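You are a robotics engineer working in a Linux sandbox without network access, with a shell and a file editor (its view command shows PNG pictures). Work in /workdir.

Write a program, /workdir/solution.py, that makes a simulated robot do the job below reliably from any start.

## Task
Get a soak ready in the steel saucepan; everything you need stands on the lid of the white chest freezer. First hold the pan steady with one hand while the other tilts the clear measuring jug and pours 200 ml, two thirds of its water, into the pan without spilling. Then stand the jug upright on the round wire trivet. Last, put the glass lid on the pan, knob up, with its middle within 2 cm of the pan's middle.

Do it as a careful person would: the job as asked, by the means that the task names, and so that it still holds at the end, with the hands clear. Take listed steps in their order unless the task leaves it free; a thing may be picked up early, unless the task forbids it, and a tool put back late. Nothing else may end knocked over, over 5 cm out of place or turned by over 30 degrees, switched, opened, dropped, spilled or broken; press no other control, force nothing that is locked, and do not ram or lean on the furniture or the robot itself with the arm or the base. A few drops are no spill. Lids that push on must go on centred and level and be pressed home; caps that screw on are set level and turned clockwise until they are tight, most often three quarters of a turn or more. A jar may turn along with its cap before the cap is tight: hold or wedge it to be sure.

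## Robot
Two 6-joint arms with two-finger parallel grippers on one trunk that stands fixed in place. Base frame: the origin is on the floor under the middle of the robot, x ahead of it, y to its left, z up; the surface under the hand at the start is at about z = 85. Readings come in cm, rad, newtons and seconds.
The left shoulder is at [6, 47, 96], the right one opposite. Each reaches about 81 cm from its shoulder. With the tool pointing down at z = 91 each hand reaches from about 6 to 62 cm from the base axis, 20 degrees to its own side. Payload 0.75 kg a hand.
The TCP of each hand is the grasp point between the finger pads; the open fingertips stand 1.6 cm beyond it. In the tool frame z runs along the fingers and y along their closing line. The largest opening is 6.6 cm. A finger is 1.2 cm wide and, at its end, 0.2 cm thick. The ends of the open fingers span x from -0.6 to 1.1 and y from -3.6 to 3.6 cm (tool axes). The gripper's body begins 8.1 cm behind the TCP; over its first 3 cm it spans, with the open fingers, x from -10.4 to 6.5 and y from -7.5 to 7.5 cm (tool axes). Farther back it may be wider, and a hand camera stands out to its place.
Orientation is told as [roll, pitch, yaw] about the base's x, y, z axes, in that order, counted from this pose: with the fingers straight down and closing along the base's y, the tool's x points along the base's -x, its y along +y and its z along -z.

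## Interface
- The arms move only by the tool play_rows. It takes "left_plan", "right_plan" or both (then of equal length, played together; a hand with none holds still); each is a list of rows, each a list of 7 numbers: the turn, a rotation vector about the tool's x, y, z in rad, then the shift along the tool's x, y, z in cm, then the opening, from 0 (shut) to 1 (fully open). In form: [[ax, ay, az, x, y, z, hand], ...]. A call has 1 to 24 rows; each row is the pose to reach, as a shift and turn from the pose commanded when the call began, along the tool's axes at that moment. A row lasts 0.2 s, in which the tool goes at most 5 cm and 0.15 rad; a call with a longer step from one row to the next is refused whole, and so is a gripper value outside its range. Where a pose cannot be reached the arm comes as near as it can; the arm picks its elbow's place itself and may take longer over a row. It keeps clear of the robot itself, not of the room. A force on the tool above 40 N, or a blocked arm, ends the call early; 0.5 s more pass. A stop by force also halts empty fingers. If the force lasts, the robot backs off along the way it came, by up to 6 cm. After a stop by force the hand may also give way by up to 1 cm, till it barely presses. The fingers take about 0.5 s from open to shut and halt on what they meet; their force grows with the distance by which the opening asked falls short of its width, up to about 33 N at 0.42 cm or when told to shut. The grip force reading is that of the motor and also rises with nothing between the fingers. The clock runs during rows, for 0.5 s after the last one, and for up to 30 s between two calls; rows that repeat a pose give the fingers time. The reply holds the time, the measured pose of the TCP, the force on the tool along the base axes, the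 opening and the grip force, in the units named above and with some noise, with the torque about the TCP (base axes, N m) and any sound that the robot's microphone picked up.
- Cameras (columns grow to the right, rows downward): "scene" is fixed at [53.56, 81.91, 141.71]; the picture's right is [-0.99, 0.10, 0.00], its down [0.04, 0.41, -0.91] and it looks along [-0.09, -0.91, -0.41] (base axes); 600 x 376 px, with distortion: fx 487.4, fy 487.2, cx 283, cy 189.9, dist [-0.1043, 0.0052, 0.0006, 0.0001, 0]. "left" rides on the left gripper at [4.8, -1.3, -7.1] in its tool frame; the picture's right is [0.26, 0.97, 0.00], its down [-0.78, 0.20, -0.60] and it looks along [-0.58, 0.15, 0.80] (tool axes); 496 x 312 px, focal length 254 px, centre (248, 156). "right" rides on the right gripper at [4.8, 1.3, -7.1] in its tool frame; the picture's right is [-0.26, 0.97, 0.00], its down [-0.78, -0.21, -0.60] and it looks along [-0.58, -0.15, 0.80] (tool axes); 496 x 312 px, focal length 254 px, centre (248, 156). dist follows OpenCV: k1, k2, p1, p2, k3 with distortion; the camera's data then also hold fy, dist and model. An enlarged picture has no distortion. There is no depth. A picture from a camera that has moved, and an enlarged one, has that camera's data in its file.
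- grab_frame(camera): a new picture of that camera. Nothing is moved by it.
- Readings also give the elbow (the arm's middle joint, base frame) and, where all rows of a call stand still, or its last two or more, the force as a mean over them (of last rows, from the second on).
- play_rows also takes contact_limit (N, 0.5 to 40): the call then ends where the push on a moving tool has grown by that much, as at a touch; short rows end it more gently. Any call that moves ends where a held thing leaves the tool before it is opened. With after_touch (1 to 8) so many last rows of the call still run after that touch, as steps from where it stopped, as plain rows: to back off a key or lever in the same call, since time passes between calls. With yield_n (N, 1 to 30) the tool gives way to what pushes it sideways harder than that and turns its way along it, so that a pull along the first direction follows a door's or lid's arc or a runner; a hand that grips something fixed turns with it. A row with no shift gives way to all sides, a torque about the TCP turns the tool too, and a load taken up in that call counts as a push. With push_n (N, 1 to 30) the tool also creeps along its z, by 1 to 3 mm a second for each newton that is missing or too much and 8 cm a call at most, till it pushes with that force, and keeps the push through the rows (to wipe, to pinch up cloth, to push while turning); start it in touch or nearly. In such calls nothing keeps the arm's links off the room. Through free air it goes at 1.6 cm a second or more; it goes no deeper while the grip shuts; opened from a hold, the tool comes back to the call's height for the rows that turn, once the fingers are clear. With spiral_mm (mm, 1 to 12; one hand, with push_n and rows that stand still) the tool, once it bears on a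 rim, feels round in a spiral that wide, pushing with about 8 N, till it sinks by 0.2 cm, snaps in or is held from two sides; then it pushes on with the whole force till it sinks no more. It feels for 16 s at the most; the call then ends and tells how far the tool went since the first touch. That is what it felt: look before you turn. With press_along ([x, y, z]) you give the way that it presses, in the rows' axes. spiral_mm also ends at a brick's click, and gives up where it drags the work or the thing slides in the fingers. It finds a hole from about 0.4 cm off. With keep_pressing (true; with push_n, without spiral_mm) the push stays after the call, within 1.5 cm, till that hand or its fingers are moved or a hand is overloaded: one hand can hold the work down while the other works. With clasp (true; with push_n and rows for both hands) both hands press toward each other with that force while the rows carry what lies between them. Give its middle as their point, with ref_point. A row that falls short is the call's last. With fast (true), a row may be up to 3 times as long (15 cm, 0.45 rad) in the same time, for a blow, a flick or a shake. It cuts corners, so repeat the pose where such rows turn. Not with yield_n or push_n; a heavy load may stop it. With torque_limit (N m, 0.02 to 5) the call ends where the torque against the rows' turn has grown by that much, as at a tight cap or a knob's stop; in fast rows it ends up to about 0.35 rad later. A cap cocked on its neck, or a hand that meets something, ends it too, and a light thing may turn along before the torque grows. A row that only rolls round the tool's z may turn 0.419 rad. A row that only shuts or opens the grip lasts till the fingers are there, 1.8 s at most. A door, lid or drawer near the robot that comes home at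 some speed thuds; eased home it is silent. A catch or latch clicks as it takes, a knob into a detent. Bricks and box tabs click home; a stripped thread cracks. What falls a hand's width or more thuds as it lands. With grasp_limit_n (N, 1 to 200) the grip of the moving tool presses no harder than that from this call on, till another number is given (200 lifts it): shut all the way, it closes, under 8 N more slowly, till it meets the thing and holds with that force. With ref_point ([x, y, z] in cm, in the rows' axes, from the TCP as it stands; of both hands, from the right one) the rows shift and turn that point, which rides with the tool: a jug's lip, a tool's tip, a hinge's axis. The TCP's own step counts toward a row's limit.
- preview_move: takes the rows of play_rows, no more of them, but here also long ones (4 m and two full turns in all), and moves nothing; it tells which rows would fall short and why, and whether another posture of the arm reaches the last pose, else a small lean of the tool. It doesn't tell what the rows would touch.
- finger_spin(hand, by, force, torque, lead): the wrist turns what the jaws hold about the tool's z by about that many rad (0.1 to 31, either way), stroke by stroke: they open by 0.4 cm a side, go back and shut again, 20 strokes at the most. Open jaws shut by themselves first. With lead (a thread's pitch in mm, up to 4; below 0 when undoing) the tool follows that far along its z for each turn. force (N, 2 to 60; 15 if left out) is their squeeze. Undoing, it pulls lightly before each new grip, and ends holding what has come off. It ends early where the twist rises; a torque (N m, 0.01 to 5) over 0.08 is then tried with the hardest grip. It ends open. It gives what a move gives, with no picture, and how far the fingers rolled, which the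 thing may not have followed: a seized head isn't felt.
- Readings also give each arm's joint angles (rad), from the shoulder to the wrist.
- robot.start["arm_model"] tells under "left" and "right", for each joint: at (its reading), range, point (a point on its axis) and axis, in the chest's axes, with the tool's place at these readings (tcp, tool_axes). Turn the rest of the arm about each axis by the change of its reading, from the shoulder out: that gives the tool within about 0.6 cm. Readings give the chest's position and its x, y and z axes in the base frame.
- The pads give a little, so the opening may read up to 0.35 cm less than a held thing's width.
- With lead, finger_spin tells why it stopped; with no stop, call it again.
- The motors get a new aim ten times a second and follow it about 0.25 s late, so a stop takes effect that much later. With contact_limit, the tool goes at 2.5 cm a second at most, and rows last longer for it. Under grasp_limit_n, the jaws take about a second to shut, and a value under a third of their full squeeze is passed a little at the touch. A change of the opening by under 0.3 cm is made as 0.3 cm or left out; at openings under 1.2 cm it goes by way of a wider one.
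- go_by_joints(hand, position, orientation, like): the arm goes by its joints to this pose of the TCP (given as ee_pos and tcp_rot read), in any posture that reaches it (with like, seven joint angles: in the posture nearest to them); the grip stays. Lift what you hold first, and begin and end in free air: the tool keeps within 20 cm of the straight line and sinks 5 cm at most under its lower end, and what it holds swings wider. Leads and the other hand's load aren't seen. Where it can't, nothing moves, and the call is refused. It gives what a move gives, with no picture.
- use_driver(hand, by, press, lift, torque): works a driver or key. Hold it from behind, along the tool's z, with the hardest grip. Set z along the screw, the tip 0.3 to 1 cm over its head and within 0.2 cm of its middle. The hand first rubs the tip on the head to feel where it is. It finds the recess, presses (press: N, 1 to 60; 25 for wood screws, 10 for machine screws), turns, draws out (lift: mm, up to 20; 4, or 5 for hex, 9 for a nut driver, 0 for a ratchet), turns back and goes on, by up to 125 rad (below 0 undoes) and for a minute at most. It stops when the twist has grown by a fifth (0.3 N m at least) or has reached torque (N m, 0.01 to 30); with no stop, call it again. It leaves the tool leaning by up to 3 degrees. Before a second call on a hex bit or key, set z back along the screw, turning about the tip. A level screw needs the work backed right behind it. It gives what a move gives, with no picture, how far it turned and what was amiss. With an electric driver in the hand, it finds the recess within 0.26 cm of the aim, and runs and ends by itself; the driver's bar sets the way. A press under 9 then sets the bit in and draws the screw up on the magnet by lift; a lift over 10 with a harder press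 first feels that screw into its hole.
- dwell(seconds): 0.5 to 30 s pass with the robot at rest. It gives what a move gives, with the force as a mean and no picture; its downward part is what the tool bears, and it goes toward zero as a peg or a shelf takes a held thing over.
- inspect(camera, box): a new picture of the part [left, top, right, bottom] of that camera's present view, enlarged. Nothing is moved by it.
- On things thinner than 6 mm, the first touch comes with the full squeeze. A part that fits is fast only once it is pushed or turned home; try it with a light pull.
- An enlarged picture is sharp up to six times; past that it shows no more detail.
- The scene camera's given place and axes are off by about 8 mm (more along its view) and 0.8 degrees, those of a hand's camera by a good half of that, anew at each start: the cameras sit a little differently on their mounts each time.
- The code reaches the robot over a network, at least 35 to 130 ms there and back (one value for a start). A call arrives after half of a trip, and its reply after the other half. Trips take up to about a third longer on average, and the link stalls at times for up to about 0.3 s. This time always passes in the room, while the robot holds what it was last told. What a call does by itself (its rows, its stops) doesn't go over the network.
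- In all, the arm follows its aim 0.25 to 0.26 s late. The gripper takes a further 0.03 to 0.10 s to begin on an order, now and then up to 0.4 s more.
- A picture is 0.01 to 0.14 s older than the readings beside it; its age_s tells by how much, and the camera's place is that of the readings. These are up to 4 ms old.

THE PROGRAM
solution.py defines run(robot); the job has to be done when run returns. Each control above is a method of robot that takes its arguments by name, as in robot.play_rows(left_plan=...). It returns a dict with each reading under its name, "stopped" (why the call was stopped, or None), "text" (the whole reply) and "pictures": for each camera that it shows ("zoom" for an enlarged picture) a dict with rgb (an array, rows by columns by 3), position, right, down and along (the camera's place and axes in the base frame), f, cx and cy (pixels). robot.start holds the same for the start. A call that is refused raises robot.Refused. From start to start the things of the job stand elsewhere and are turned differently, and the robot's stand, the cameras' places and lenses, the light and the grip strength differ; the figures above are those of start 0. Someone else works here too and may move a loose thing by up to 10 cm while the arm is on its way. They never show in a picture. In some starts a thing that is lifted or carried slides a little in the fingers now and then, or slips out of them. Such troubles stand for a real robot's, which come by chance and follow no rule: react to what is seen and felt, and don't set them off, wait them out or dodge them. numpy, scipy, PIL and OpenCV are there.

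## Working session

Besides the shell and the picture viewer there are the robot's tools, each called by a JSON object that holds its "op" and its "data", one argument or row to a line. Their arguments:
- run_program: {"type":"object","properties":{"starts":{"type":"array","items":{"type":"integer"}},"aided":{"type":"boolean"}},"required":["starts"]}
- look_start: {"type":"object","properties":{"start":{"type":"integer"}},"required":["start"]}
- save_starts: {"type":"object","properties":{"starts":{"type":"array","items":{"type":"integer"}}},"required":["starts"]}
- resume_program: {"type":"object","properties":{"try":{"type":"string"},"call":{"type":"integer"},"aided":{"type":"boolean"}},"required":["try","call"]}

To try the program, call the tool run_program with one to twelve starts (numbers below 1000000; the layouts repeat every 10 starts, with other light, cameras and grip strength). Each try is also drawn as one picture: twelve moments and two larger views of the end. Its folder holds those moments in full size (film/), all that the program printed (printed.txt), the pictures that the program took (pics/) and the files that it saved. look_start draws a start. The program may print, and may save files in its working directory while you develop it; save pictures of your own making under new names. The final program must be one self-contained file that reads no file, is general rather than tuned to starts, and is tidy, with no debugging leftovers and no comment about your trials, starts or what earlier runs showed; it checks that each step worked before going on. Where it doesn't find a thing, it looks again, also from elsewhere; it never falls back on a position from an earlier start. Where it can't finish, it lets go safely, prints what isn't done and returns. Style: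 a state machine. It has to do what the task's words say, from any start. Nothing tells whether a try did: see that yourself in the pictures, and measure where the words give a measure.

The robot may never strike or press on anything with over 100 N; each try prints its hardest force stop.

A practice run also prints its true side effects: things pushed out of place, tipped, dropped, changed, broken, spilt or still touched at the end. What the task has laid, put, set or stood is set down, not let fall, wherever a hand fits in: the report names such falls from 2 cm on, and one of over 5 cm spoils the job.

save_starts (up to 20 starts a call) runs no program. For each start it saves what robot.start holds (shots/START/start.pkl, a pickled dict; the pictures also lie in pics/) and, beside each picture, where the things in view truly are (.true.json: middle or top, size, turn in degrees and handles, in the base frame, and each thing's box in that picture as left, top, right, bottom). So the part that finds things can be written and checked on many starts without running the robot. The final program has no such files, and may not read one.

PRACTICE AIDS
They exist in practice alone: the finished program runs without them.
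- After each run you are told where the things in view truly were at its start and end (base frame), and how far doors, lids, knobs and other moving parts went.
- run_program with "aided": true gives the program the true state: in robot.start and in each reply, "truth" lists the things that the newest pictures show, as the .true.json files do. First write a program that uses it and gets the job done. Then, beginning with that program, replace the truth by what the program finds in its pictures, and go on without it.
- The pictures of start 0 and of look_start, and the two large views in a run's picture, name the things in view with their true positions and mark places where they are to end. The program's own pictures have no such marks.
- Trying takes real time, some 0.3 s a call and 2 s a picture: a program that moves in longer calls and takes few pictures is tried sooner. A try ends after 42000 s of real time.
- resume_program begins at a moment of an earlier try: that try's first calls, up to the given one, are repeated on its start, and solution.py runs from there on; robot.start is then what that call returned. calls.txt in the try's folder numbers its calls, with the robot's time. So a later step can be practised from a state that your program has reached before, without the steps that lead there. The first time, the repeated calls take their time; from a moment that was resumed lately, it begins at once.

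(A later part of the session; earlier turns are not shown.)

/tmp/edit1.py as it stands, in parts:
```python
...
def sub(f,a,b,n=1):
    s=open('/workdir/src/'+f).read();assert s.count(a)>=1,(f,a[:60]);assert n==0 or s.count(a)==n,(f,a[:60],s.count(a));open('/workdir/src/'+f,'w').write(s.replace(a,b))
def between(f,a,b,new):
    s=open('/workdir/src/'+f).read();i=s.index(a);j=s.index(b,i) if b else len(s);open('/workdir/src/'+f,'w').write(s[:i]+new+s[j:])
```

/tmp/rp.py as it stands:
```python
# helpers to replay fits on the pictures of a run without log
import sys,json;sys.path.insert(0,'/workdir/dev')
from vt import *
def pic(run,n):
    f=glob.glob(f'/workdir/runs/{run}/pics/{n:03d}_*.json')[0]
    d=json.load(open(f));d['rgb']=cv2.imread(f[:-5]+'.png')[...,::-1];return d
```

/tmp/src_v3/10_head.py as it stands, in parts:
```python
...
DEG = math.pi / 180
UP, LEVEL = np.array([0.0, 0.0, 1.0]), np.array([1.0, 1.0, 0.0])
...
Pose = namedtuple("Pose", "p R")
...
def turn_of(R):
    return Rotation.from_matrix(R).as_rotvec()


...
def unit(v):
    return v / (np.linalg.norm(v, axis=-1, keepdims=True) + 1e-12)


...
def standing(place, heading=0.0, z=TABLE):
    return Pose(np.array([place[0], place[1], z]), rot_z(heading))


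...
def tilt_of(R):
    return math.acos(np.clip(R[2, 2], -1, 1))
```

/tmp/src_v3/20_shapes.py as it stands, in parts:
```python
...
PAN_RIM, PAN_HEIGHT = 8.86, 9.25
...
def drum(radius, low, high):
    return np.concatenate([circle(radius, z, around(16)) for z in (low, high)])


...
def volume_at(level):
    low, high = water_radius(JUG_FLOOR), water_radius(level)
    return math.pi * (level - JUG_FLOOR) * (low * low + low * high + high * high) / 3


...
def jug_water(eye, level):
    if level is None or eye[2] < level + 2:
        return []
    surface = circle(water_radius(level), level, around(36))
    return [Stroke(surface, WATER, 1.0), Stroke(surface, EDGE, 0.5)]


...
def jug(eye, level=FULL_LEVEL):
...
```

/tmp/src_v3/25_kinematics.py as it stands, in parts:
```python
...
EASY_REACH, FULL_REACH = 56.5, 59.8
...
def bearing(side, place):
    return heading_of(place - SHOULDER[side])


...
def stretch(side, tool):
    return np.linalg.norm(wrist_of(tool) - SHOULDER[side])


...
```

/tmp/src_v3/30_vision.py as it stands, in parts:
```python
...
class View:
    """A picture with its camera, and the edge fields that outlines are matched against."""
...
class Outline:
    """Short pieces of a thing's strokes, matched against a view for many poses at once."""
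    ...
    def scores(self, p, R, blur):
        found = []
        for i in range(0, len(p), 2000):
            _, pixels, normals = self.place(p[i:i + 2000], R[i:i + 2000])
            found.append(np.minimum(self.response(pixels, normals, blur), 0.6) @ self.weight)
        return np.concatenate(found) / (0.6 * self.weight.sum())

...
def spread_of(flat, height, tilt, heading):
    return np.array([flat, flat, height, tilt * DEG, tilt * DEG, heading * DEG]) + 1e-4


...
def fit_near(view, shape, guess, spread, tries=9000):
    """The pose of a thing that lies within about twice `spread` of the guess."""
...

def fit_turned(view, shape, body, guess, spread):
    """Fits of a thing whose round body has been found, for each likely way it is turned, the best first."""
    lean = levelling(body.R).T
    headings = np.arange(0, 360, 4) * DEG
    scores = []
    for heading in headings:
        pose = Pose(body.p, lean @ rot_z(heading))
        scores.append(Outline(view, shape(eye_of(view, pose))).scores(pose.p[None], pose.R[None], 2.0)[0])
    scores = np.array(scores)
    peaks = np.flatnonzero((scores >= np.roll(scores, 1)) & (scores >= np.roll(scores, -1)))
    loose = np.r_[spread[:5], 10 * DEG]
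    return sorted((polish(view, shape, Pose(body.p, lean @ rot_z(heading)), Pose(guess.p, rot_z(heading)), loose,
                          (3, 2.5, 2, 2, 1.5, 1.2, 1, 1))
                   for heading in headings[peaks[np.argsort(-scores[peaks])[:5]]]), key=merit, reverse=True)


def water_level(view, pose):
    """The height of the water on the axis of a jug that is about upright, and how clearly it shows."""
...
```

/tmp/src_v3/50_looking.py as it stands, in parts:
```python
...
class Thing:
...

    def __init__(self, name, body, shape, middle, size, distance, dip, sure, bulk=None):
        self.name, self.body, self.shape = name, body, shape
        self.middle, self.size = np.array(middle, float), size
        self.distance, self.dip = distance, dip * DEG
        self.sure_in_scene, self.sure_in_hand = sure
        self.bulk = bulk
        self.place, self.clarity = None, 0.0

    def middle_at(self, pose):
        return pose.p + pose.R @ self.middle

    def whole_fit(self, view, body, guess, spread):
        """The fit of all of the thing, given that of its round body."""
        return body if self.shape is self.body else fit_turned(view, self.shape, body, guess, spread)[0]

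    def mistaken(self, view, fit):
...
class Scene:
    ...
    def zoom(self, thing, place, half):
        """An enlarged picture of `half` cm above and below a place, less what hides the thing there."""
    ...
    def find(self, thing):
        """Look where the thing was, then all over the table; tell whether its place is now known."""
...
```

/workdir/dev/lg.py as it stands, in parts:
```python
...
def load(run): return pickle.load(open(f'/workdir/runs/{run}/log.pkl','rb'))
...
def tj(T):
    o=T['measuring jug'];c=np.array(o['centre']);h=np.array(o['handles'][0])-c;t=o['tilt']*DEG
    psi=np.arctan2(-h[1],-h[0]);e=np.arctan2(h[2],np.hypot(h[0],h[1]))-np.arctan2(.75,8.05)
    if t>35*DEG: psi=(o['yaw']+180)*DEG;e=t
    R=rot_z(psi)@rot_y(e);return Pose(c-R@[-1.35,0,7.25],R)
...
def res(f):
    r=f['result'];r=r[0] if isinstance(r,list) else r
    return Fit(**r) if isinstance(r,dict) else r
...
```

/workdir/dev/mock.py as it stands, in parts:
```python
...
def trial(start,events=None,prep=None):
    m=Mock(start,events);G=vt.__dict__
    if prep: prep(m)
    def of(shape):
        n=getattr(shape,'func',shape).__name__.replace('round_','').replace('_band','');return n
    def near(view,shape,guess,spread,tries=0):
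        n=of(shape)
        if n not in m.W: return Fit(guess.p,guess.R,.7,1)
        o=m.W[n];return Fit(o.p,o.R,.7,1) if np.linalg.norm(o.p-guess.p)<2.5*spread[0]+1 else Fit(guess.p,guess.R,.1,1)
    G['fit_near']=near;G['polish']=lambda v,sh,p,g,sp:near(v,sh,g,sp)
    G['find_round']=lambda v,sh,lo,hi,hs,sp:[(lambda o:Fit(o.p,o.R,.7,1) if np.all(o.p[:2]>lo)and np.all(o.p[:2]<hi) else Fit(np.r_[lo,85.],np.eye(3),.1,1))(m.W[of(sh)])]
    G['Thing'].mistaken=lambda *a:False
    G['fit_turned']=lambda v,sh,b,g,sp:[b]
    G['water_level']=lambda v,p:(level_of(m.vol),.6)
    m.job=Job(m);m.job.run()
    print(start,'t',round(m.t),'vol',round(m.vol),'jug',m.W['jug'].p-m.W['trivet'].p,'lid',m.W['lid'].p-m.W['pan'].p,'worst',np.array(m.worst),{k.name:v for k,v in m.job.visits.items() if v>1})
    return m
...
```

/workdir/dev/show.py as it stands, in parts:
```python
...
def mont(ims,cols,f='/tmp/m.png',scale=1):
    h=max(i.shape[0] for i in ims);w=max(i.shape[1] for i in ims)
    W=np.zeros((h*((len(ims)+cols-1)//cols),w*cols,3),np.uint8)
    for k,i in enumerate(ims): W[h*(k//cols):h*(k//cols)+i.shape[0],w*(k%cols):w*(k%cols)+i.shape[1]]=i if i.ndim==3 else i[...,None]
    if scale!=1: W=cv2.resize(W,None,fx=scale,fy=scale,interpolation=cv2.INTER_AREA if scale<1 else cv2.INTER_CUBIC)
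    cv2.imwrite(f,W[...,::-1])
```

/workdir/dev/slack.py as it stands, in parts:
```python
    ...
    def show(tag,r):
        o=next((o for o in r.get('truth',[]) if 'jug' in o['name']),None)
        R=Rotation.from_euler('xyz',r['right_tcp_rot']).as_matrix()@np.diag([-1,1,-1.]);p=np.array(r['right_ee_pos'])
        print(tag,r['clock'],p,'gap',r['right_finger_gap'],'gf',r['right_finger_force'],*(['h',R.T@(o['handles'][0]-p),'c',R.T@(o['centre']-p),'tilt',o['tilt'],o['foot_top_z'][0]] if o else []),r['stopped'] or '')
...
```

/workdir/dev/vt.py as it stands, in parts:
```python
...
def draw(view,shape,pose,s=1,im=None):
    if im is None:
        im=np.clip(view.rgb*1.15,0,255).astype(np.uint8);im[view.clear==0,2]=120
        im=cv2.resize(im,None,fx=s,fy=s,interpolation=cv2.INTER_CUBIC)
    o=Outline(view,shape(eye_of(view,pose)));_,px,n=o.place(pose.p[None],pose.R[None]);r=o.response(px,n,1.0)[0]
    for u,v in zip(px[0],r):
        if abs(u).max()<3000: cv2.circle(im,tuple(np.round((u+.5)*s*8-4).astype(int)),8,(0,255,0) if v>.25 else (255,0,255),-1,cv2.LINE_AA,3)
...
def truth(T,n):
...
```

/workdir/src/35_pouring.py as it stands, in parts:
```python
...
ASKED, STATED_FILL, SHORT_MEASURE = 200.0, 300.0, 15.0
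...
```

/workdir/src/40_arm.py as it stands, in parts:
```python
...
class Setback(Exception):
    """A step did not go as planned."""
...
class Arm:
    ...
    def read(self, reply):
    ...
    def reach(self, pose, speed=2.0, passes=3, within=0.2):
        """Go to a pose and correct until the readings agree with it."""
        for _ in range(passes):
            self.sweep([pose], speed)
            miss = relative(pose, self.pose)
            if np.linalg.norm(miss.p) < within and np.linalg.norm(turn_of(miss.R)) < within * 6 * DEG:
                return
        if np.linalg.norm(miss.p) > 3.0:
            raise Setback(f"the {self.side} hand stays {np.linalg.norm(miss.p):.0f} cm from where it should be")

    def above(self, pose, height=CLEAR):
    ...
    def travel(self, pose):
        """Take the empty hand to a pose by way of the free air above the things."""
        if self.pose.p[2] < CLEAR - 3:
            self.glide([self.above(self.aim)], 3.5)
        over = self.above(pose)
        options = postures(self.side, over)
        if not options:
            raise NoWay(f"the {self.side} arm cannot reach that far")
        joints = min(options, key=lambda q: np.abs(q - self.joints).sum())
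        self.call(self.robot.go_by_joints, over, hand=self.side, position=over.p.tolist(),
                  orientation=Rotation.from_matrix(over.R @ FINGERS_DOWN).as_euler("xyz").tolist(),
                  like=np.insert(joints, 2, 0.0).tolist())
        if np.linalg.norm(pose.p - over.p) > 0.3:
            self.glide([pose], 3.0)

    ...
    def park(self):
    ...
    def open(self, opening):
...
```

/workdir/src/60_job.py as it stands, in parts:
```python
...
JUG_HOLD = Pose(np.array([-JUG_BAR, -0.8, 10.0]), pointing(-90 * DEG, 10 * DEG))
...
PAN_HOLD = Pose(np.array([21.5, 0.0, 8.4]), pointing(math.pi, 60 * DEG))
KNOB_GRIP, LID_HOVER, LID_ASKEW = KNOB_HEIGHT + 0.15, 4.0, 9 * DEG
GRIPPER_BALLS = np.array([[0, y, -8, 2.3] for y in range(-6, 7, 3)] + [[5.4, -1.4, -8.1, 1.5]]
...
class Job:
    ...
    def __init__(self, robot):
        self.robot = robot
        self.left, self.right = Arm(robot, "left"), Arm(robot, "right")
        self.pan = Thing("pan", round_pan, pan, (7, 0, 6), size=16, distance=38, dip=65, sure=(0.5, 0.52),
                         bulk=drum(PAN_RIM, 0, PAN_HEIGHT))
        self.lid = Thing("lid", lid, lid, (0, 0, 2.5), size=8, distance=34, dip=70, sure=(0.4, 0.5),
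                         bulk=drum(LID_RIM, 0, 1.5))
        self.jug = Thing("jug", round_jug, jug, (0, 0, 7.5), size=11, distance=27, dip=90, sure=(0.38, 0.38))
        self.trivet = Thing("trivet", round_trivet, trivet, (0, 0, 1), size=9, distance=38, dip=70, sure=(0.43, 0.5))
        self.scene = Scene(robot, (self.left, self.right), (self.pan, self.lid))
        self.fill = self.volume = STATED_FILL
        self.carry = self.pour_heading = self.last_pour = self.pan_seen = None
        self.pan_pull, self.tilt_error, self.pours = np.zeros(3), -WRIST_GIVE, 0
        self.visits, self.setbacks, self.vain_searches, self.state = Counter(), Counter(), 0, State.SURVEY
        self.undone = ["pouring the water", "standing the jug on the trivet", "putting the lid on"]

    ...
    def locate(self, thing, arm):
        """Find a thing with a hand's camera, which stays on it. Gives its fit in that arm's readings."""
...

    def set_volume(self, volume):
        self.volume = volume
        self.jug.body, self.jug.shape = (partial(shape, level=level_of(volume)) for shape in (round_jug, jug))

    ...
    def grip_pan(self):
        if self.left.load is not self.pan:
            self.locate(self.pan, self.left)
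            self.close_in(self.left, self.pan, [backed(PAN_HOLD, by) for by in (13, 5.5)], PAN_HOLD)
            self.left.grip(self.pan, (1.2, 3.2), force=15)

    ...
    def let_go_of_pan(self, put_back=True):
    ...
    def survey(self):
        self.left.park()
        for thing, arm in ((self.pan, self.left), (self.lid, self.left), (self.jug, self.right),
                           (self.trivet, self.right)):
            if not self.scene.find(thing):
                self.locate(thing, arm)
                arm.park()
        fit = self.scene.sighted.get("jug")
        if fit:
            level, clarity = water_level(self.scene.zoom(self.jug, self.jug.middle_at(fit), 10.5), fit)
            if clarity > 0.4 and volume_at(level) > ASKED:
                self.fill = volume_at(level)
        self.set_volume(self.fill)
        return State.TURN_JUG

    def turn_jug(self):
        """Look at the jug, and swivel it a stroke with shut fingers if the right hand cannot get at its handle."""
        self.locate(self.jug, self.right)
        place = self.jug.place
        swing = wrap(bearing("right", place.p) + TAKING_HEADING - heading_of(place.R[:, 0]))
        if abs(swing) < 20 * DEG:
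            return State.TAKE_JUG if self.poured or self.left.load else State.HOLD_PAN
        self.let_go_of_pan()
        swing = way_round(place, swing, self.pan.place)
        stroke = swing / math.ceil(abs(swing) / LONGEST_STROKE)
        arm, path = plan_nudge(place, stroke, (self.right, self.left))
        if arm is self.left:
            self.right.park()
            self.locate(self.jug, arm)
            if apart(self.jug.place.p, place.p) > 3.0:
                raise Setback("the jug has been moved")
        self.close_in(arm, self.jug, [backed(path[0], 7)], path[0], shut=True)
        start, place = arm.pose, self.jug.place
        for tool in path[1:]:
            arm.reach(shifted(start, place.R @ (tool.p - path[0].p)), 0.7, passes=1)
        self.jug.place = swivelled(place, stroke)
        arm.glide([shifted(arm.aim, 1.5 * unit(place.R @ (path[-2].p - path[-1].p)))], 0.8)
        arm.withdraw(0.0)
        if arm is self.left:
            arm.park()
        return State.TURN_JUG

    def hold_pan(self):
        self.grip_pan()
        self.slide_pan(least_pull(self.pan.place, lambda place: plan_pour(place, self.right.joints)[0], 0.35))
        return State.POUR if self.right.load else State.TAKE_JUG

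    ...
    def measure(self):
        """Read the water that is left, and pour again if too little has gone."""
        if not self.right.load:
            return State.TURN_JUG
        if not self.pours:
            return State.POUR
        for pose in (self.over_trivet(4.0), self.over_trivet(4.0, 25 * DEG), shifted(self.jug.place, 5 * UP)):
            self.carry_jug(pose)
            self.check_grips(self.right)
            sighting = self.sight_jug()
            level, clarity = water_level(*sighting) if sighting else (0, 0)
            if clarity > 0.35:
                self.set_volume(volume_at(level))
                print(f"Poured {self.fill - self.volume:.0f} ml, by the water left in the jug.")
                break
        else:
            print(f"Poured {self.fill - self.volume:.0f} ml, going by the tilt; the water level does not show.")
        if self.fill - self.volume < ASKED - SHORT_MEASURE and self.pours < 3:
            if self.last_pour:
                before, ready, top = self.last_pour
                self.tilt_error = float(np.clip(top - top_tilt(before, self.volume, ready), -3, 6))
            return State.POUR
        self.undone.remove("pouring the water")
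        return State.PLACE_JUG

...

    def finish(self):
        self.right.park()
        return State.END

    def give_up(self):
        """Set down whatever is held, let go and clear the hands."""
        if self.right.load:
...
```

View /tmp/m.png

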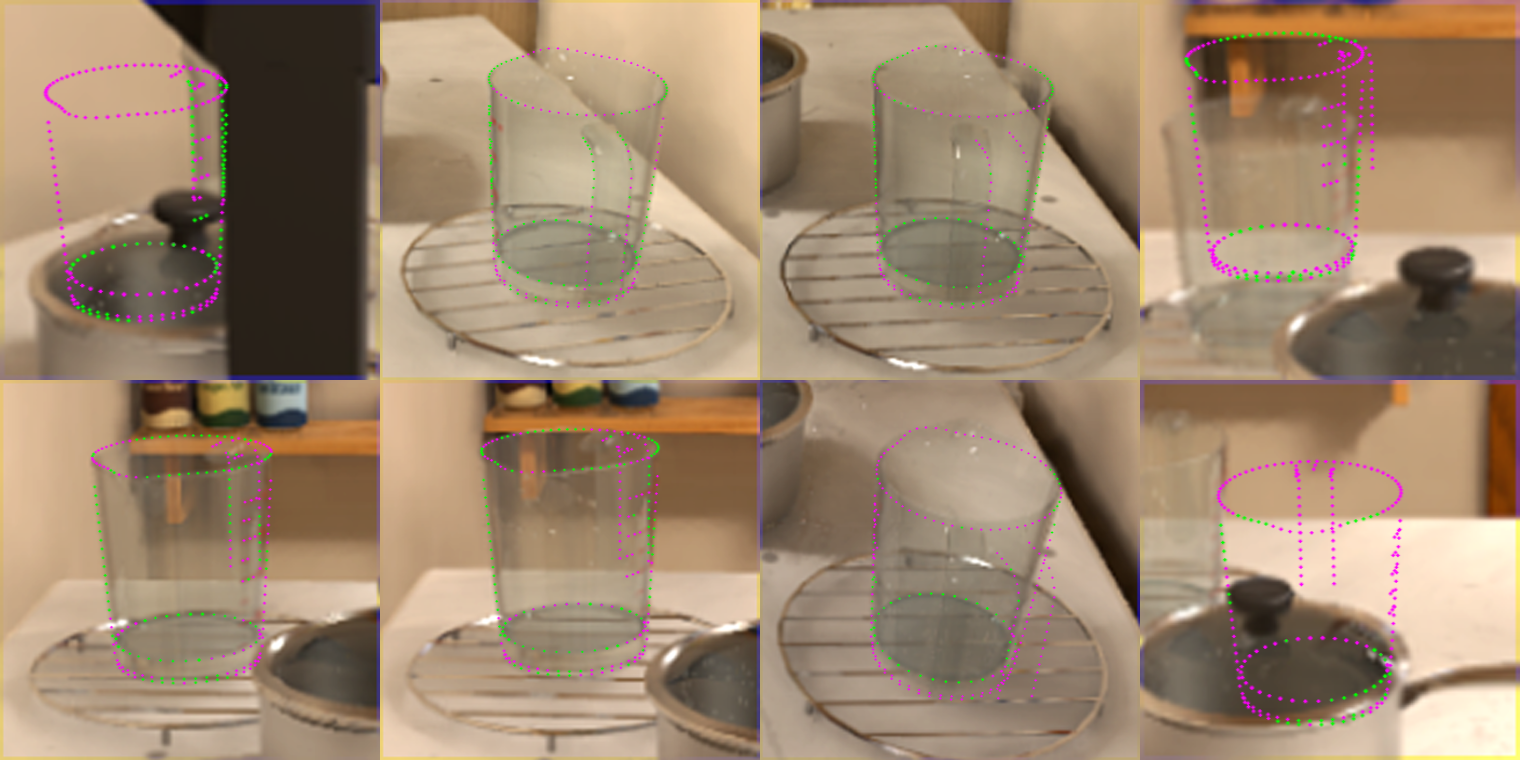

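```bash
cd /workdir; python3 - <<'E'
exec(open('/tmp/rp.py').read())
run='024_start303';ims=[]
for n,p,h in((130,[63,-15,90.5],48),(133,[63,-15,90.5],25),(137,[40,-19,90],38)):
    v=View(pic(run,n));g=standing(p,bearing('right',np.array(p))+h*DEG,p[2])
    black=(cv2.GaussianBlur(v.rgb.max(-1),(0,0),1)<.36*np.percentile(v.rgb.max(-1),90)).astype(np.uint8);v.clear[cv2.dilate(black,np.ones((7,7)))>0]=0
    fit=fit_near(v,partial(jug,level=None),g,spread_of(2,1.5,3,6),30000)
    lv,cl=water_level(v,fit)
    sc=[]
    for level in np.arange(.6,3.5,.1):
        o=Outline(v,[jug_water(UP*100,level)[1]]);o2=Outline(v,[jug_water(UP*100,level)[0]]);pp,R=(fit.p+level*(fit.R[:,2]-UP))[None],np.eye(3)[None]
        sc.append((o.scores(pp,R,1.5)[0],o2.scores(pp,R,1.5)[0]))
    print(n,fit.score,fit.seen,lv,volume_at(lv),cl);print(np.array(sc).T)
    ims.append(draw(v,partial(jug,level=lv),fit,1))
mont(ims,3,scale=.85)
E
```

```text
130 0.5019841161986446 0.7229908802113078 4.220000000000003 299.31255302987046 0.1974490818534065
[[ 0.22  0.19  0.19  0.22  0.22  0.18  0.12  0.07  0.05  0.06  0.07  0.09  0.1   0.09  0.08  0.08  0.1   0.1   0.09  0.07  0.05  0.02  0.01  0.01  0.01  0.01
   0.02  0.03  0.03]
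 [ 0.09  0.06  0.02 -0.01 -0.02  0.01  0.03  0.03  0.02  0.02  0.04  0.07  0.09  0.09  0.07  0.06  0.06  0.07  0.08  0.09  0.09  0.09  0.08  0.07  0.08  0.1
   0.12  0.11  0.08]]
133 0.47425341936477744 0.7379923525842375 0.62 19.82266668624465 0.17078772890806523
[[ 0.2   0.19  0.18  0.16  0.14  0.12  0.11  0.1   0.09  0.09  0.1   0.11  0.1   0.08  0.07  0.06  0.06  0.07  0.08  0.07  0.05  0.03  0.02  0.02  0.03  0.04
   0.04  0.04  0.05]
 [ 0.1   0.1   0.1   0.09  0.07  0.05  0.02  0.01  0.01  0.03  0.05  0.07  0.06  0.04  0.02  0.01  0.01  0.    0.    0.01  0.01  0.02  0.01  0.01  0.01  0.01
  -0.   -0.02 -0.04]]
137 0.5431779114108957 0.7759717661336375 0.6 18.34896457306822 0.10646017393684273
[[ 0.14  0.09  0.06  0.06  0.06  0.06  0.05  0.05  0.05  0.05  0.06  0.06  0.05  0.04  0.03  0.03  0.03  0.03  0.02  0.01  0.02  0.03  0.03  0.04  0.04  0.04
   0.05  0.05  0.05]
 [ 0.06  0.03  0.02  0.01  0.    0.    0.01  0.01  0.01  0.01  0.01  0.01  0.01  0.01  0.01  0.   -0.01 -0.01  0.    0.02  0.02  0.02  0.01  0.01  0.01  0.01
   0.    0.    0.  ]]
```

View /tmp/m.png

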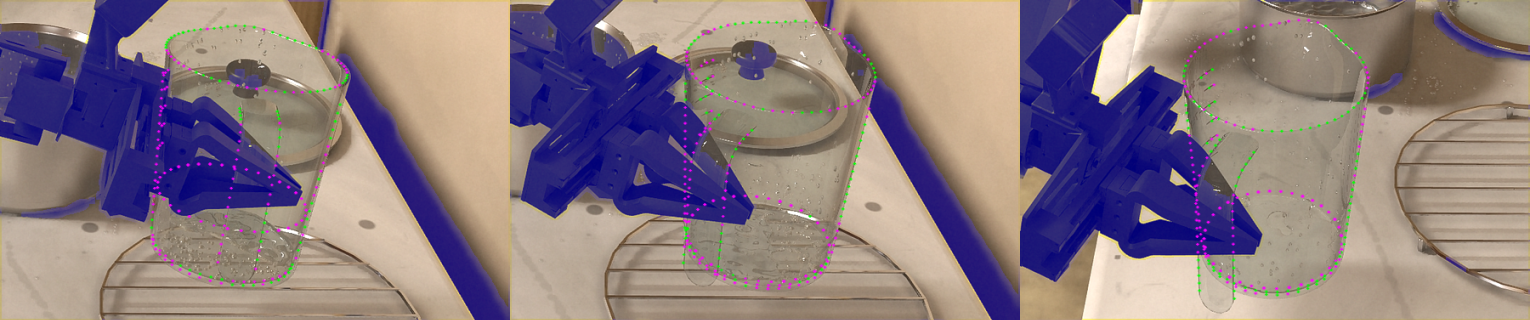

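```bash
cd /workdir; python3 - <<'E'
exec(open('/tmp/edit1.py').read())
sub('30_vision.py','''def fit_turned(view, shape, body, guess, spread):''','''def fit_turned(view, shape, body, guess, spread, headings):''')
sub('30_vision.py','''    headings = np.arange(0, 360, 4) * DEG
    scores = []
    for heading in headings:''','''    scores = []
    for heading in headings:''')
sub('50_looking.py','''sure, bulk=None):''','''sure, bulk=None, turned=(0, 360)):''')
sub('50_looking.py','''        self.bulk = bulk
''','''        self.bulk, self.headings = bulk, np.arange(*turned, 4) * DEG
''')
sub('50_looking.py','''        return body if self.shape is self.body else fit_turned(view, self.shape, body, guess, spread)[0]
''','''        if self.shape is self.body:
            return body
        return fit_turned(view, self.shape, body, guess, spread, self.headings)[0]
''')
sub('60_job.py','''                         bulk=drum(PAN_RIM, 0, PAN_HEIGHT))''','''                         bulk=drum(PAN_RIM, 0, PAN_HEIGHT), turned=HANDLE_IN_REACH)''')
sub('60_job.py','''KNOB_GRIP, LID_HOVER''','''HANDLE_IN_REACH = 108, 253                      # degrees: the pan's handle points to the robot's side
KNOB_GRIP, LID_HOVER''')
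sub('60_job.py','''        if self.left.load is not self.pan:
            self.locate(self.pan, self.left)''','''        if self.left.load is not self.pan:
            if not self.right.load:
                self.right.park()
            self.locate(self.pan, self.left)''')
sub('60_job.py','''        self.right.park()
        self.grip_pan()
        self.let_go_of_pan()
''','''        self.grip_pan()
        self.let_go_of_pan()
''')
sub('40_arm.py','''        if not options:
            raise NoWay''','''        if not options or stretch(self.side, pose) > FULL_REACH + 1.0:
            raise NoWay''')
sub('40_arm.py','''            if np.linalg.norm(miss.p) < within and np.linalg.norm(turn_of(miss.R)) < within * 6 * DEG:
                return
        if np.linalg.norm(miss.p) > 3.0:
            raise Setback(f"the {self.side} hand stays {np.linalg.norm(miss.p):.0f} cm from where it should be")
''','''            off = np.linalg.norm(miss.p)
            if off > 6.0 or (off < within and np.linalg.norm(turn_of(miss.R)) < within * 6 * DEG):
                break
        if off > 3.0:
            raise Setback(f"the {self.side} hand stays {off:.0f} cm from where it should be")
''')
between('60_job.py','''        fit = self.scene.sighted.get("jug")
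        if fit:''','''        self.set_volume(self.fill)''','''        water = self.standing_water()
        if water and water > ASKED:
            self.fill = water
''')
sub('60_job.py','''    def set_volume(self, volume):''','''    def standing_water(self):
        """The water in the jug that the scene camera has found, or None if its level does not show."""
        fit = self.scene.sighted.get("jug")
        if not fit:
            return None
        level, clarity = water_level(self.scene.zoom(self.jug, self.jug.middle_at(fit), 10.5), fit)
        return volume_at(level) if clarity > 0.4 else None

    def set_volume(self, volume):''')
sub('60_job.py','''            if clarity > 0.35:''','''            if clarity > 0.35 and (abs(volume_at(level) - self.volume) < 80 or not self.last_pour):''')
sub('60_job.py','''    def finish(self):
        self.right.park()
''','''    def finish(self):
        self.right.park()
        water = self.scene.find(self.jug) and self.standing_water()
        if water:
            print(f"The jug on the trivet holds {water:.0f} of its {self.fill:.0f} ml.")
''')
E
sed -i "s/G\['fit_turned'\]=lambda v,sh,b,g,sp:\[b\]/G['fit_turned']=lambda v,sh,b,g,sp,h:[b]/" dev/mock.py
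python3 dev/mock.py 2>&1 | cut -c1-220 | grep -v '^Poured\|^The lid\|^Done\|^The jug on'; ./build.sh dev "DEV['pour']=False"
```

```text
0 t 120 vol 107 jug [0.  0.  1.5] lid [0.  0.  8.6] worst [57.51  0.24  0.37] {}
1 t 120 vol 107 jug [ 0.  -0.   1.5] lid [0.  0.  8.6] worst [56.5   0.3   0.34] {}
2 t 120 vol 107 jug [0.  0.  1.5] lid [ 0.  -0.   8.6] worst [56.5   0.3   0.34] {}
3 t 161 vol 107 jug [-0.  -0.   1.5] lid [0.  0.  8.6] worst [56.5   0.3   0.39] {'TURN_JUG': 3}
4 t 119 vol 107 jug [0.  0.  1.5] lid [ 0.  -0.   8.6] worst [57.21  0.3   0.55] {}
5 t 194 vol 107 jug [-0.  -0.   1.5] lid [ 0.  -0.   8.6] worst [56.66  0.3   0.35] {'TURN_JUG': 4}
6 t 121 vol 107 jug [-0.   0.   1.5] lid [ 0.  -0.   8.6] worst [56.5   0.27  0.33] {}
7 t 140 vol 107 jug [ 0.  -0.   1.5] lid [ 0.  -0.   8.6] worst [56.55  0.3   0.45] {'TURN_JUG': 2}
8 t 161 vol 107 jug [-0.  -0.   1.5] lid [ 0.  -0.   8.6] worst [56.5   0.3   0.42] {'TURN_JUG': 3}
9 t 140 vol 107 jug [ 0.  -0.   1.5] lid [0.  0.  8.6] worst [56.5   0.3   0.34] {'TURN_JUG': 2}
1689 solution.py
```

{"op": "run_program", "data": {
  "starts": [310,311,312,313,314,315,316,317,318,319,323,327],
  "aided": true
}}

```text
start 310: the program ran to its end; ended at 148 s after 137 calls; force stops 0; side effects: none; picture: runs/025_start310/film.png
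truly, at the start (base frame, cm): saucepan middle [38.7, 12.2, 89.9], turned 180.0 degrees; measuring jug middle [39.6, -18.0, 92.2], turned -107.0 degrees; wire trivet top [63.0, -10.0, 86.5], turned 145.0 degrees; saucepan lid middle [72.1, 14.0, 87.9], turned -13.0 degrees; chest freezer lid middle [53.8, 10.0, 82.2], turned to -0.0 degrees (shut 0.0, open 80.0)
truly, at the end (base frame, cm): saucepan middle [38.7, 12.4, 89.9], turned 179.0 degrees; measuring jug middle [63.0, -10.5, 93.7], turned -98.0 degrees; saucepan lid middle [47.2, 13.2, 96.9], turned -40.0 degrees
truly, parts that move: chest freezer lid turns from 0 (shut) to 80 (open) degrees: -0 at the start, -0 to -0 on the way, -0 at the end
Poured 0 ml, by the water left in the jug.
The lid is 1.1 cm from the pan's middle and leans by 5 degrees.
The jug on the trivet holds 299 of its 298 ml.
Done.
survey@3/0.0 turn_jug@13/1.8 hold_pan@16/6.8 take_jug@31/25.7 pour@47/45.8 measure@61/63.8 place_jug@64/66.8 check_jug@81/85.1 take_lid@89/94.3 place_lid@110/118.3 check_lid@133/145.2 finish@134/145.2 147.3

start 311: the program ran to its end; ended at 148 s after 135 calls; force stops 0; side effects: none; picture: runs/025_start311/film.png
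truly, at the start (base frame, cm): saucepan middle [38.7, 12.3, 89.9], turned -180.0 degrees; measuring jug middle [34.6, -8.8, 92.2], turned -82.0 degrees; wire trivet top [63.0, -10.0, 86.5], turned 145.0 degrees; saucepan lid middle [70.8, 18.1, 87.9], turned -50.0 degrees; chest freezer lid middle [53.8, 10.0, 82.2], turned to -0.0 degrees (shut 0.0, open 80.0)
truly, at the end (base frame, cm): saucepan middle [38.7, 12.6, 89.9], turned -179.0 degrees; measuring jug middle [61.9, -9.0, 93.7], turned -98.0 degrees; saucepan lid middle [46.9, 12.8, 96.6], turned -81.0 degrees
truly, parts that move: chest freezer lid turns from 0 (shut) to 80 (open) degrees: -0 at the start, -0 to -0 on the way, -0 at the end
Poured 0 ml, by the water left in the jug.
The lid is 0.3 cm from the pan's middle and leans by 1 degrees.
The jug on the trivet holds 298 of its 298 ml.
Done.
survey@3/0.0 turn_jug@13/1.6 hold_pan@16/6.6 take_jug@29/23.6 pour@47/45.4 measure@61/63.1 place_jug@64/65.7 check_jug@79/81.9 take_lid@89/91.7 place_lid@109/115.2 check_lid@131/145.1 finish@132/145.1 147.2

start 312: the program ran to its end; ended at 152 s after 137 calls; force stops 0; side effects: none; picture: runs/025_start312/film.png
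truly, at the start (base frame, cm): saucepan middle [38.7, 7.2, 89.9], turned 180.0 degrees; measuring jug middle [36.9, -12.6, 92.2], turned -99.0 degrees; wire trivet top [63.0, -15.0, 86.5], turned 145.0 degrees; saucepan lid middle [71.9, 20.4, 87.9], turned -110.0 degrees; chest freezer lid middle [53.8, 5.0, 82.2], turned to -0.0 degrees (shut 0.0, open 80.0)
truly, at the end (base frame, cm): saucepan middle [38.8, 7.1, 89.9], turned -179.0 degrees; measuring jug middle [62.8, -16.5, 93.7], turned -103.0 degrees; saucepan lid middle [47.2, 7.5, 96.6], turned -148.0 degrees
truly, parts that move: chest freezer lid turns from 0 (shut) to 80 (open) degrees: -0 at the start, -0 to -0 on the way, -0 at the end
Poured 0 ml, by the water left in the jug.
The lid is 0.4 cm from the pan's middle and leans by 2 degrees.
The jug on the trivet holds 299 of its 298 ml.
Done.
survey@3/0.0 turn_jug@13/2.0 hold_pan@16/7.1 take_jug@31/26.4 pour@47/46.6 measure@61/63.9 place_jug@64/66.9 check_jug@79/83.6 take_lid@86/92.1 place_lid@106/115.2 check_lid@133/149.2 finish@134/149.2 151.4

start 313: the program ran to its end; ended at 219 s after 190 calls; force stops 0; side effects: none; picture: runs/025_start313/film.png
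truly, at the start (base frame, cm): saucepan middle [38.7, 7.3, 89.9], turned -180.0 degrees; measuring jug middle [39.3, -19.6, 92.2], turned 158.0 degrees; wire trivet top [63.0, -15.0, 86.5], turned 145.0 degrees; saucepan lid middle [68.2, 14.4, 87.9], turned -103.0 degrees; chest freezer lid middle [53.8, 5.0, 82.2], turned to -0.0 degrees (shut 0.0, open 80.0)
truly, at the end (base frame, cm): saucepan middle [44.3, 4.7, 89.9], turned -178.0 degrees; measuring jug middle [63.2, -16.8, 93.7], turned -104.0 degrees; saucepan lid middle [52.5, 5.0, 96.6], turned -116.0 degrees
truly, parts that move: chest freezer lid turns from 0 (shut) to 80 (open) degrees: -0 at the start, -0 to -0 on the way, -0 at the end
HOLD_PAN: the pan has been moved
Poured 0 ml, by the water left in the jug.
The lid is 1.2 cm from the pan's middle and leans by 5 degrees.
The jug on the trivet holds 294 of its 298 ml.
Done.
survey@3/0.0 turn_jug@13/1.8 turn_jug@32/28.6 turn_jug@51/51.8 hold_pan@55/55.0 hold_pan@72/74.0 take_jug@87/91.8 pour@102/111.0 measure@116/129.5 place_jug@119/132.1 check_jug@134/149.3 take_lid@142/159.3 place_lid@163/184.5 check_lid@186/215.9 finish@187/215.9 218.1

start 314: the program ran to its end; ended at 135 s after 133 calls; force stops 0; side effects: none; picture: runs/025_start314/film.png
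truly, at the start (base frame, cm): saucepan middle [38.7, 12.2, 89.9], turned 180.0 degrees; measuring jug middle [35.1, -8.9, 92.2], turned -99.0 degrees; wire trivet top [63.0, -10.0, 86.5], turned 145.0 degrees; saucepan lid middle [67.9, 15.4, 87.9], turned -180.0 degrees; chest freezer lid middle [53.8, 10.0, 82.2], turned to -0.0 degrees (shut 0.0, open 80.0)
truly, at the end (base frame, cm): saucepan middle [38.4, 12.9, 89.9], turned -179.0 degrees; measuring jug middle [62.7, -11.8, 93.7], turned -99.0 degrees; wire trivet top [63.0, -10.0, 86.5], turned 145.0 degrees; saucepan lid middle [46.7, 13.6, 96.8], turned 172.0 degrees
truly, parts that move: chest freezer lid turns from 0 (shut) to 80 (open) degrees: -0 at the start, -0 to -0 on the way, -0 at the end
Poured 0 ml, by the water left in the jug.
The lid is 0.6 cm from the pan's middle and leans by 3 degrees.
The jug on the trivet holds 299 of its 298 ml.
Done.
survey@3/0.0 turn_jug@13/1.3 hold_pan@16/5.2 take_jug@29/20.6 pour@45/38.9 measure@59/56.5 place_jug@62/58.9 check_jug@77/73.1 take_lid@85/81.8 place_lid@105/103.0 check_lid@129/132.3 finish@130/132.3 134.2

start 315: the program ran to its end; ended at 236 s after 209 calls; force stops 0; side effects: none; picture: runs/025_start315/film.png
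truly, at the start (base frame, cm): saucepan middle [38.7, 12.3, 89.9], turned -180.0 degrees; measuring jug middle [42.8, -8.0, 92.2], turned 92.0 degrees; wire trivet top [63.0, -10.0, 86.5], turned 145.0 degrees; saucepan lid middle [72.1, 22.9, 87.9], turned 86.0 degrees; chest freezer lid middle [53.8, 10.0, 82.2], turned to -0.0 degrees (shut 0.0, open 80.0)
truly, at the end (base frame, cm): saucepan middle [38.7, 12.4, 89.9], turned -179.0 degrees; measuring jug middle [62.4, -9.2, 93.7], turned -98.0 degrees; saucepan lid middle [46.9, 12.7, 96.6], turned 50.0 degrees
truly, parts that move: chest freezer lid turns from 0 (shut) to 80 (open) degrees: -0 at the start, -0 to -0 on the way, -0 at the end
Poured 0 ml, by the water left in the jug.
The lid is 0.3 cm from the pan's middle and leans by 1 degrees.
The jug on the trivet holds 294 of its 294 ml.
Done.
survey@3/0.0 turn_jug@13/1.7 turn_jug@39/35.9 turn_jug@59/60.5 turn_jug@79/85.5 hold_pan@83/88.8 take_jug@97/108.0 pour@113/128.1 measure@127/145.4 place_jug@130/148.0 check_jug@146/165.1 take_lid@154/174.3 place_lid@174/197.3 check_lid@205/233.5 finish@206/233.5 235.6

start 316: the program ran to its end; ended at 145 s after 136 calls; force stops 0; side effects: none; picture: runs/025_start316/film.png
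truly, at the start (base frame, cm): saucepan middle [38.7, 2.2, 89.9], turned 180.0 degrees; measuring jug middle [37.6, -20.7, 92.2], turned -106.0 degrees; wire trivet top [63.0, -20.0, 86.5], turned 145.0 degrees; saucepan lid middle [70.4, 11.5, 87.9], turned -55.0 degrees; chest freezer lid middle [53.8, 0.0, 82.2], turned to -0.0 degrees (shut 0.0, open 80.0); wire trivet middle [63.0, -20.0, 85.7], turned 180.0 degrees
truly, at the end (base frame, cm): saucepan middle [38.3, 3.0, 89.9], turned -178.0 degrees; measuring jug middle [62.7, -20.5, 93.7], turned -107.0 degrees; saucepan lid middle [46.6, 3.4, 96.5], turned -86.0 degrees
truly, parts that move: chest freezer lid turns from 0 (shut) to 80 (open) degrees: -0 at the start, -0 to -0 on the way, -0 at the end
Poured 0 ml, by the water left in the jug.
The lid is 0.6 cm from the pan's middle and leans by 1 degrees.
The jug on the trivet holds 298 of its 298 ml.
Done.
survey@3/0.0 turn_jug@13/2.1 hold_pan@16/6.6 take_jug@33/26.2 pour@49/44.8 measure@63/60.8 place_jug@66/63.9 check_jug@81/79.2 take_lid@88/87.9 place_lid@109/111.9 check_lid@132/142.9 finish@133/142.9 144.9

start 317: the program ran to its end; ended at 171 s after 158 calls; force stops 0; side effects: none; picture: runs/025_start317/film.png
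truly, at the start (base frame, cm): saucepan middle [38.7, 12.3, 89.9], turned -180.0 degrees; measuring jug middle [41.1, -16.7, 92.2], turned -67.0 degrees; wire trivet top [63.0, -10.0, 86.5], turned 145.0 degrees; saucepan lid middle [70.0, 26.1, 87.9], turned -54.0 degrees; chest freezer lid middle [53.8, 10.0, 82.2], turned to -0.0 degrees (shut 0.0, open 80.0)
truly, at the end (base frame, cm): saucepan middle [38.7, 12.4, 89.9], turned -180.0 degrees; measuring jug middle [63.0, -8.1, 93.7], turned -96.0 degrees; wire trivet top [63.0, -10.0, 86.5], turned 145.0 degrees; saucepan lid middle [47.1, 12.6, 96.6], turned -93.0 degrees
truly, parts that move: chest freezer lid turns from 0 (shut) to 80 (open) degrees: -0 at the start, -0 to -0 on the way, -0 at the end
Poured 0 ml, by the water left in the jug.
The lid is 0.3 cm from the pan's middle and leans by 1 degrees.
The jug on the trivet holds 299 of its 299 ml.
Done.
survey@3/0.0 turn_jug@13/1.8 turn_jug@32/26.5 hold_pan@36/31.0 take_jug@49/47.6 pour@64/66.0 measure@78/82.7 place_jug@81/85.6 check_jug@96/101.9 take_lid@104/112.2 place_lid@126/135.9 check_lid@154/168.6 finish@155/168.6 170.7

start 318: the program ran to its end; ended at 264 s after 257 calls; force stops 0; side effects: none; picture: runs/025_start318/film.png
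truly, at the start (base frame, cm): saucepan middle [38.7, 12.2, 89.9], turned 180.0 degrees; measuring jug middle [37.4, -13.0, 92.2], turned 168.0 degrees; wire trivet top [63.0, -10.0, 86.5], turned 145.0 degrees; saucepan lid middle [69.0, 27.0, 87.9], turned 75.0 degrees; chest freezer lid middle [53.8, 10.0, 82.2], turned to -0.0 degrees (shut 0.0, open 80.0)
truly, at the end (base frame, cm): saucepan middle [44.0, 20.6, 89.9], turned 177.0 degrees; measuring jug middle [62.8, -10.5, 93.7], turned -101.0 degrees; wire trivet top [63.0, -10.0, 86.5], turned 145.0 degrees; saucepan lid middle [52.3, 20.3, 96.5], turned 61.0 degrees
truly, parts that move: chest freezer lid turns from 0 (shut) to 80 (open) degrees: -0 at the start, -0 to -0 on the way, -0 at the end
HOLD_PAN: the pan has been moved
Poured 0 ml, by the water left in the jug.
The lid is 1.4 cm from the pan's middle and leans by 5 degrees.
The lid is 0.2 cm from the pan's middle and leans by 1 degrees.
The jug on the trivet holds 299 of its 298 ml.
Done.
survey@3/0.0 turn_jug@13/1.5 turn_jug@32/25.3 turn_jug@50/46.6 hold_pan@54/49.6 hold_pan@70/66.6 take_jug@85/86.1 pour@104/106.8 measure@118/124.4 place_jug@121/128.2 check_jug@136/143.4 take_lid@144/153.1 place_lid@171/181.7 check_lid@203/214.5 take_lid@204/214.5 place_lid@221/229.5 check_lid@253/261.8 finish@254/261.8 263.8

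start 319: the program ran to its end; ended at 165 s after 155 calls; force stops 0; side effects: none; picture: runs/025_start319/film.png
truly, at the start (base frame, cm): saucepan middle [38.7, 7.3, 89.9], turned -180.0 degrees; measuring jug middle [39.5, -12.1, 92.2], turned -156.0 degrees; wire trivet top [63.0, -15.0, 86.5], turned 145.0 degrees; saucepan lid middle [69.4, 17.8, 87.9], turned -26.0 degrees; chest freezer lid middle [53.8, 5.0, 82.2], turned to -0.0 degrees (shut 0.0, open 80.0)
truly, at the end (base frame, cm): saucepan middle [38.7, 7.5, 89.9], turned 180.0 degrees; measuring jug middle [63.1, -16.9, 93.7], turned -102.0 degrees; saucepan lid middle [47.0, 7.6, 96.6], turned -73.0 degrees
truly, parts that move: chest freezer lid turns from 0 (shut) to 80 (open) degrees: -0 at the start, -0 to -0 on the way, -0 at the end
Poured 0 ml, by the water left in the jug.
The lid is 0.5 cm from the pan's middle and leans by 2 degrees.
The jug on the trivet holds 296 of its 298 ml.
Done.
survey@3/0.0 turn_jug@13/1.6 turn_jug@30/25.3 hold_pan@34/28.4 take_jug@49/47.2 pour@67/67.5 measure@81/84.2 place_jug@84/87.1 check_jug@98/101.5 take_lid@106/110.4 place_lid@127/133.4 check_lid@151/162.8 finish@152/162.8 164.9

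start 323: the program ran to its end; ended at 181 s after 173 calls; force stops 0; side effects: none; picture: runs/025_start323/film.png
truly, at the start (base frame, cm): saucepan middle [38.7, 7.3, 89.9], turned -180.0 degrees; measuring jug middle [39.3, -19.6, 92.2], turned 158.0 degrees; wire trivet top [63.0, -15.0, 86.5], turned 145.0 degrees; saucepan lid middle [68.2, 14.4, 87.9], turned -103.0 degrees; chest freezer lid middle [53.8, 5.0, 82.2], turned to -0.0 degrees (shut 0.0, open 80.0)
truly, at the end (base frame, cm): saucepan middle [38.6, 7.6, 89.9], turned -180.0 degrees; measuring jug middle [62.8, -17.0, 93.7], turned -104.0 degrees; saucepan lid middle [46.8, 7.7, 96.5], turned -150.0 degrees
truly, parts that move: chest freezer lid turns from 0 (shut) to 80 (open) degrees: -0 at the start, -0 to -0 on the way, -0 at the end
Poured 0 ml, by the water left in the jug.
The lid is 0.3 cm from the pan's middle and leans by 1 degrees.
The jug on the trivet holds 298 of its 298 ml.
Done.
survey@3/0.0 turn_jug@13/1.9 turn_jug@32/25.1 turn_jug@51/46.3 hold_pan@55/50.1 take_jug@68/65.3 pour@84/84.0 measure@98/100.3 place_jug@101/103.1 check_jug@117/119.0 take_lid@124/127.0 place_lid@145/149.0 check_lid@169/178.1 finish@170/178.1 180.2

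start 327: the program ran to its end; ended at 170 s after 157 calls; force stops 0; side effects: none; picture: runs/025_start327/film.png
truly, at the start (base frame, cm): saucepan middle [38.7, 12.2, 89.9], turned 180.0 degrees; measuring jug middle [41.1, -16.8, 92.2], turned -67.0 degrees; wire trivet top [63.0, -10.0, 86.5], turned 145.0 degrees; saucepan lid middle [70.0, 26.1, 87.9], turned -54.0 degrees; chest freezer lid middle [53.8, 10.0, 82.2], turned to -0.0 degrees (shut 0.0, open 80.0)
truly, at the end (base frame, cm): saucepan middle [38.7, 12.7, 89.9], turned -178.0 degrees; measuring jug middle [63.1, -11.9, 93.7], turned -100.0 degrees; saucepan lid middle [46.9, 13.0, 96.5], turned -93.0 degrees
truly, parts that move: chest freezer lid turns from 0 (shut) to 80 (open) degrees: -0 at the start, -0 to -0 on the way, -0 at the end
Poured 0 ml, by the water left in the jug.
The lid is 0.5 cm from the pan's middle and leans by 1 degrees.
The jug on the trivet holds 298 of its 298 ml.
Done.
survey@3/0.0 turn_jug@13/1.7 turn_jug@34/28.2 hold_pan@38/32.2 take_jug@51/49.0 pour@67/67.8 measure@81/85.0 place_jug@84/87.5 check_jug@98/102.9 take_lid@106/112.7 place_lid@128/136.2 check_lid@153/167.1 finish@154/167.1 169.2
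```

```bash
cd /workdir; cat > /tmp/aim2.py <<'E'
import sys;sys.path.insert(0,'/workdir/dev')
from lg import *
A=[]
def true_tilt(o):
    # finer than the rounded figure: from the height of the bounding box
    return o['tilt']
for run in sum((runs(p) for p in sys.argv[1:]),[]):
    L=load(run);out=[];last=None
    for i,e in enumerate(L):
        if e['kind']=='call':
            c=e
            if e['name']=='grab_frame' and e['kw']['camera']=='scene': cam=np.array(e['reply']['pictures']['scene']['position'])
        if e['kind']=='fit' and e['shape']=='jug': f=e
        if e['kind']=='sight' and e['state']=='POUR' and e['truth']['measuring jug']['tilt']>25:
            t=e['truth']['measuring jug']['tilt'];fit=res(f)
            out.append(f"{tilt_of(fit.R)/DEG-t:+.1f}/{fit.score:.2f}{'' if e['ok'] else 'X'}");last=e
    e=last;J=tj(e['truth']);P=truth(e['truth'],'pan');u=unit(J.R[:,2]*LEVEL);ax=np.cross(UP,u);est=Pose(*e['after'])
    mid=lambda X:X[0]+X[1]@JUG_HOLD.p
    d=mid(est)-e['pan'][0]-(mid(J)-P.p);te=tilt_of(est.R)/DEG-e['truth']['measuring jug']['tilt']
    A.append([te,d@u,d@ax,d[2]]);print(run,'cam',cam.round(),' '.join(out),'| tilt %+.1f along %+.1f across %+.1f z %+.1f'%tuple(A[-1]))
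print(np.mean(A,0),np.std(A,0))
E
python3 /tmp/aim2.py '025*'
```

```text
025_start310 cam [ 51.  84. 137.] -1.0/0.54 -1.3/0.59 -1.2/0.61 -0.8/0.67 | tilt -0.9 along -0.0 across +1.0 z -0.1
025_start311 cam [ 32.  91. 136.] -0.6/0.59 -0.6/0.58 -0.9/0.56 -0.3/0.56 | tilt -0.1 along -1.4 across +0.2 z -0.3
025_start312 cam [ 61. -88. 123.] +0.2/0.45 -0.3/0.44 +0.1/0.46 -0.6/0.50 | tilt -0.2 along +1.5 across -0.2 z +0.0
025_start313 cam [ 66. -82. 142.] -0.8/0.55 -0.0/0.54 +0.5/0.47 -0.7/0.47 | tilt +0.0 along -1.2 across -0.4 z -0.0
025_start314 cam [ 42. -83. 131.] -0.5/0.63 +0.2/0.54 -2.1/0.55 | tilt +0.2 along +0.4 across -0.9 z -0.7
025_start315 cam [ 54.  91. 132.] +0.2/0.57 -0.5/0.59 -0.4/0.59 -0.1/0.58 | tilt -0.1 along -0.7 across -0.2 z -0.3
025_start316 cam [ 39.  83. 137.] -1.0/0.63 -0.9/0.66 -2.4/0.65 -0.5/0.70 | tilt -0.8 along -1.5 across +0.6 z -0.5
025_start317 cam [ 24.  95. 122.] +0.4/0.59 +0.7/0.60 +0.8/0.59 +0.6/0.63 | tilt +1.1 along +0.4 across -0.3 z -0.3
025_start318 cam [ 42.  94. 141.] +0.9/0.50 +0.8/0.58 +0.5/0.67 +0.3/0.66 | tilt +0.3 along -0.0 across -1.7 z +0.3
025_start319 cam [ 74. -84. 123.] -1.1/0.51 -0.4/0.45 -1.8/0.51 -1.7/0.50 | tilt -1.8 along -0.8 across +0.2 z -0.1
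025_start323 cam [ 59. -86. 133.] -0.6/0.53 -0.5/0.51 -0.8/0.51 -0.6/0.46 | tilt -0.3 along -1.2 across +0.3 z +0.1
025_start327 cam [ 72. -84. 121.] +0.7/0.46 +0.4/0.45 +0.6/0.51 +0.2/0.49 | tilt +0.8 along +1.1 across +0.1 z +0.2
[-0.14 -0.3  -0.11 -0.14] [0.73 0.97 0.67 0.26]
```

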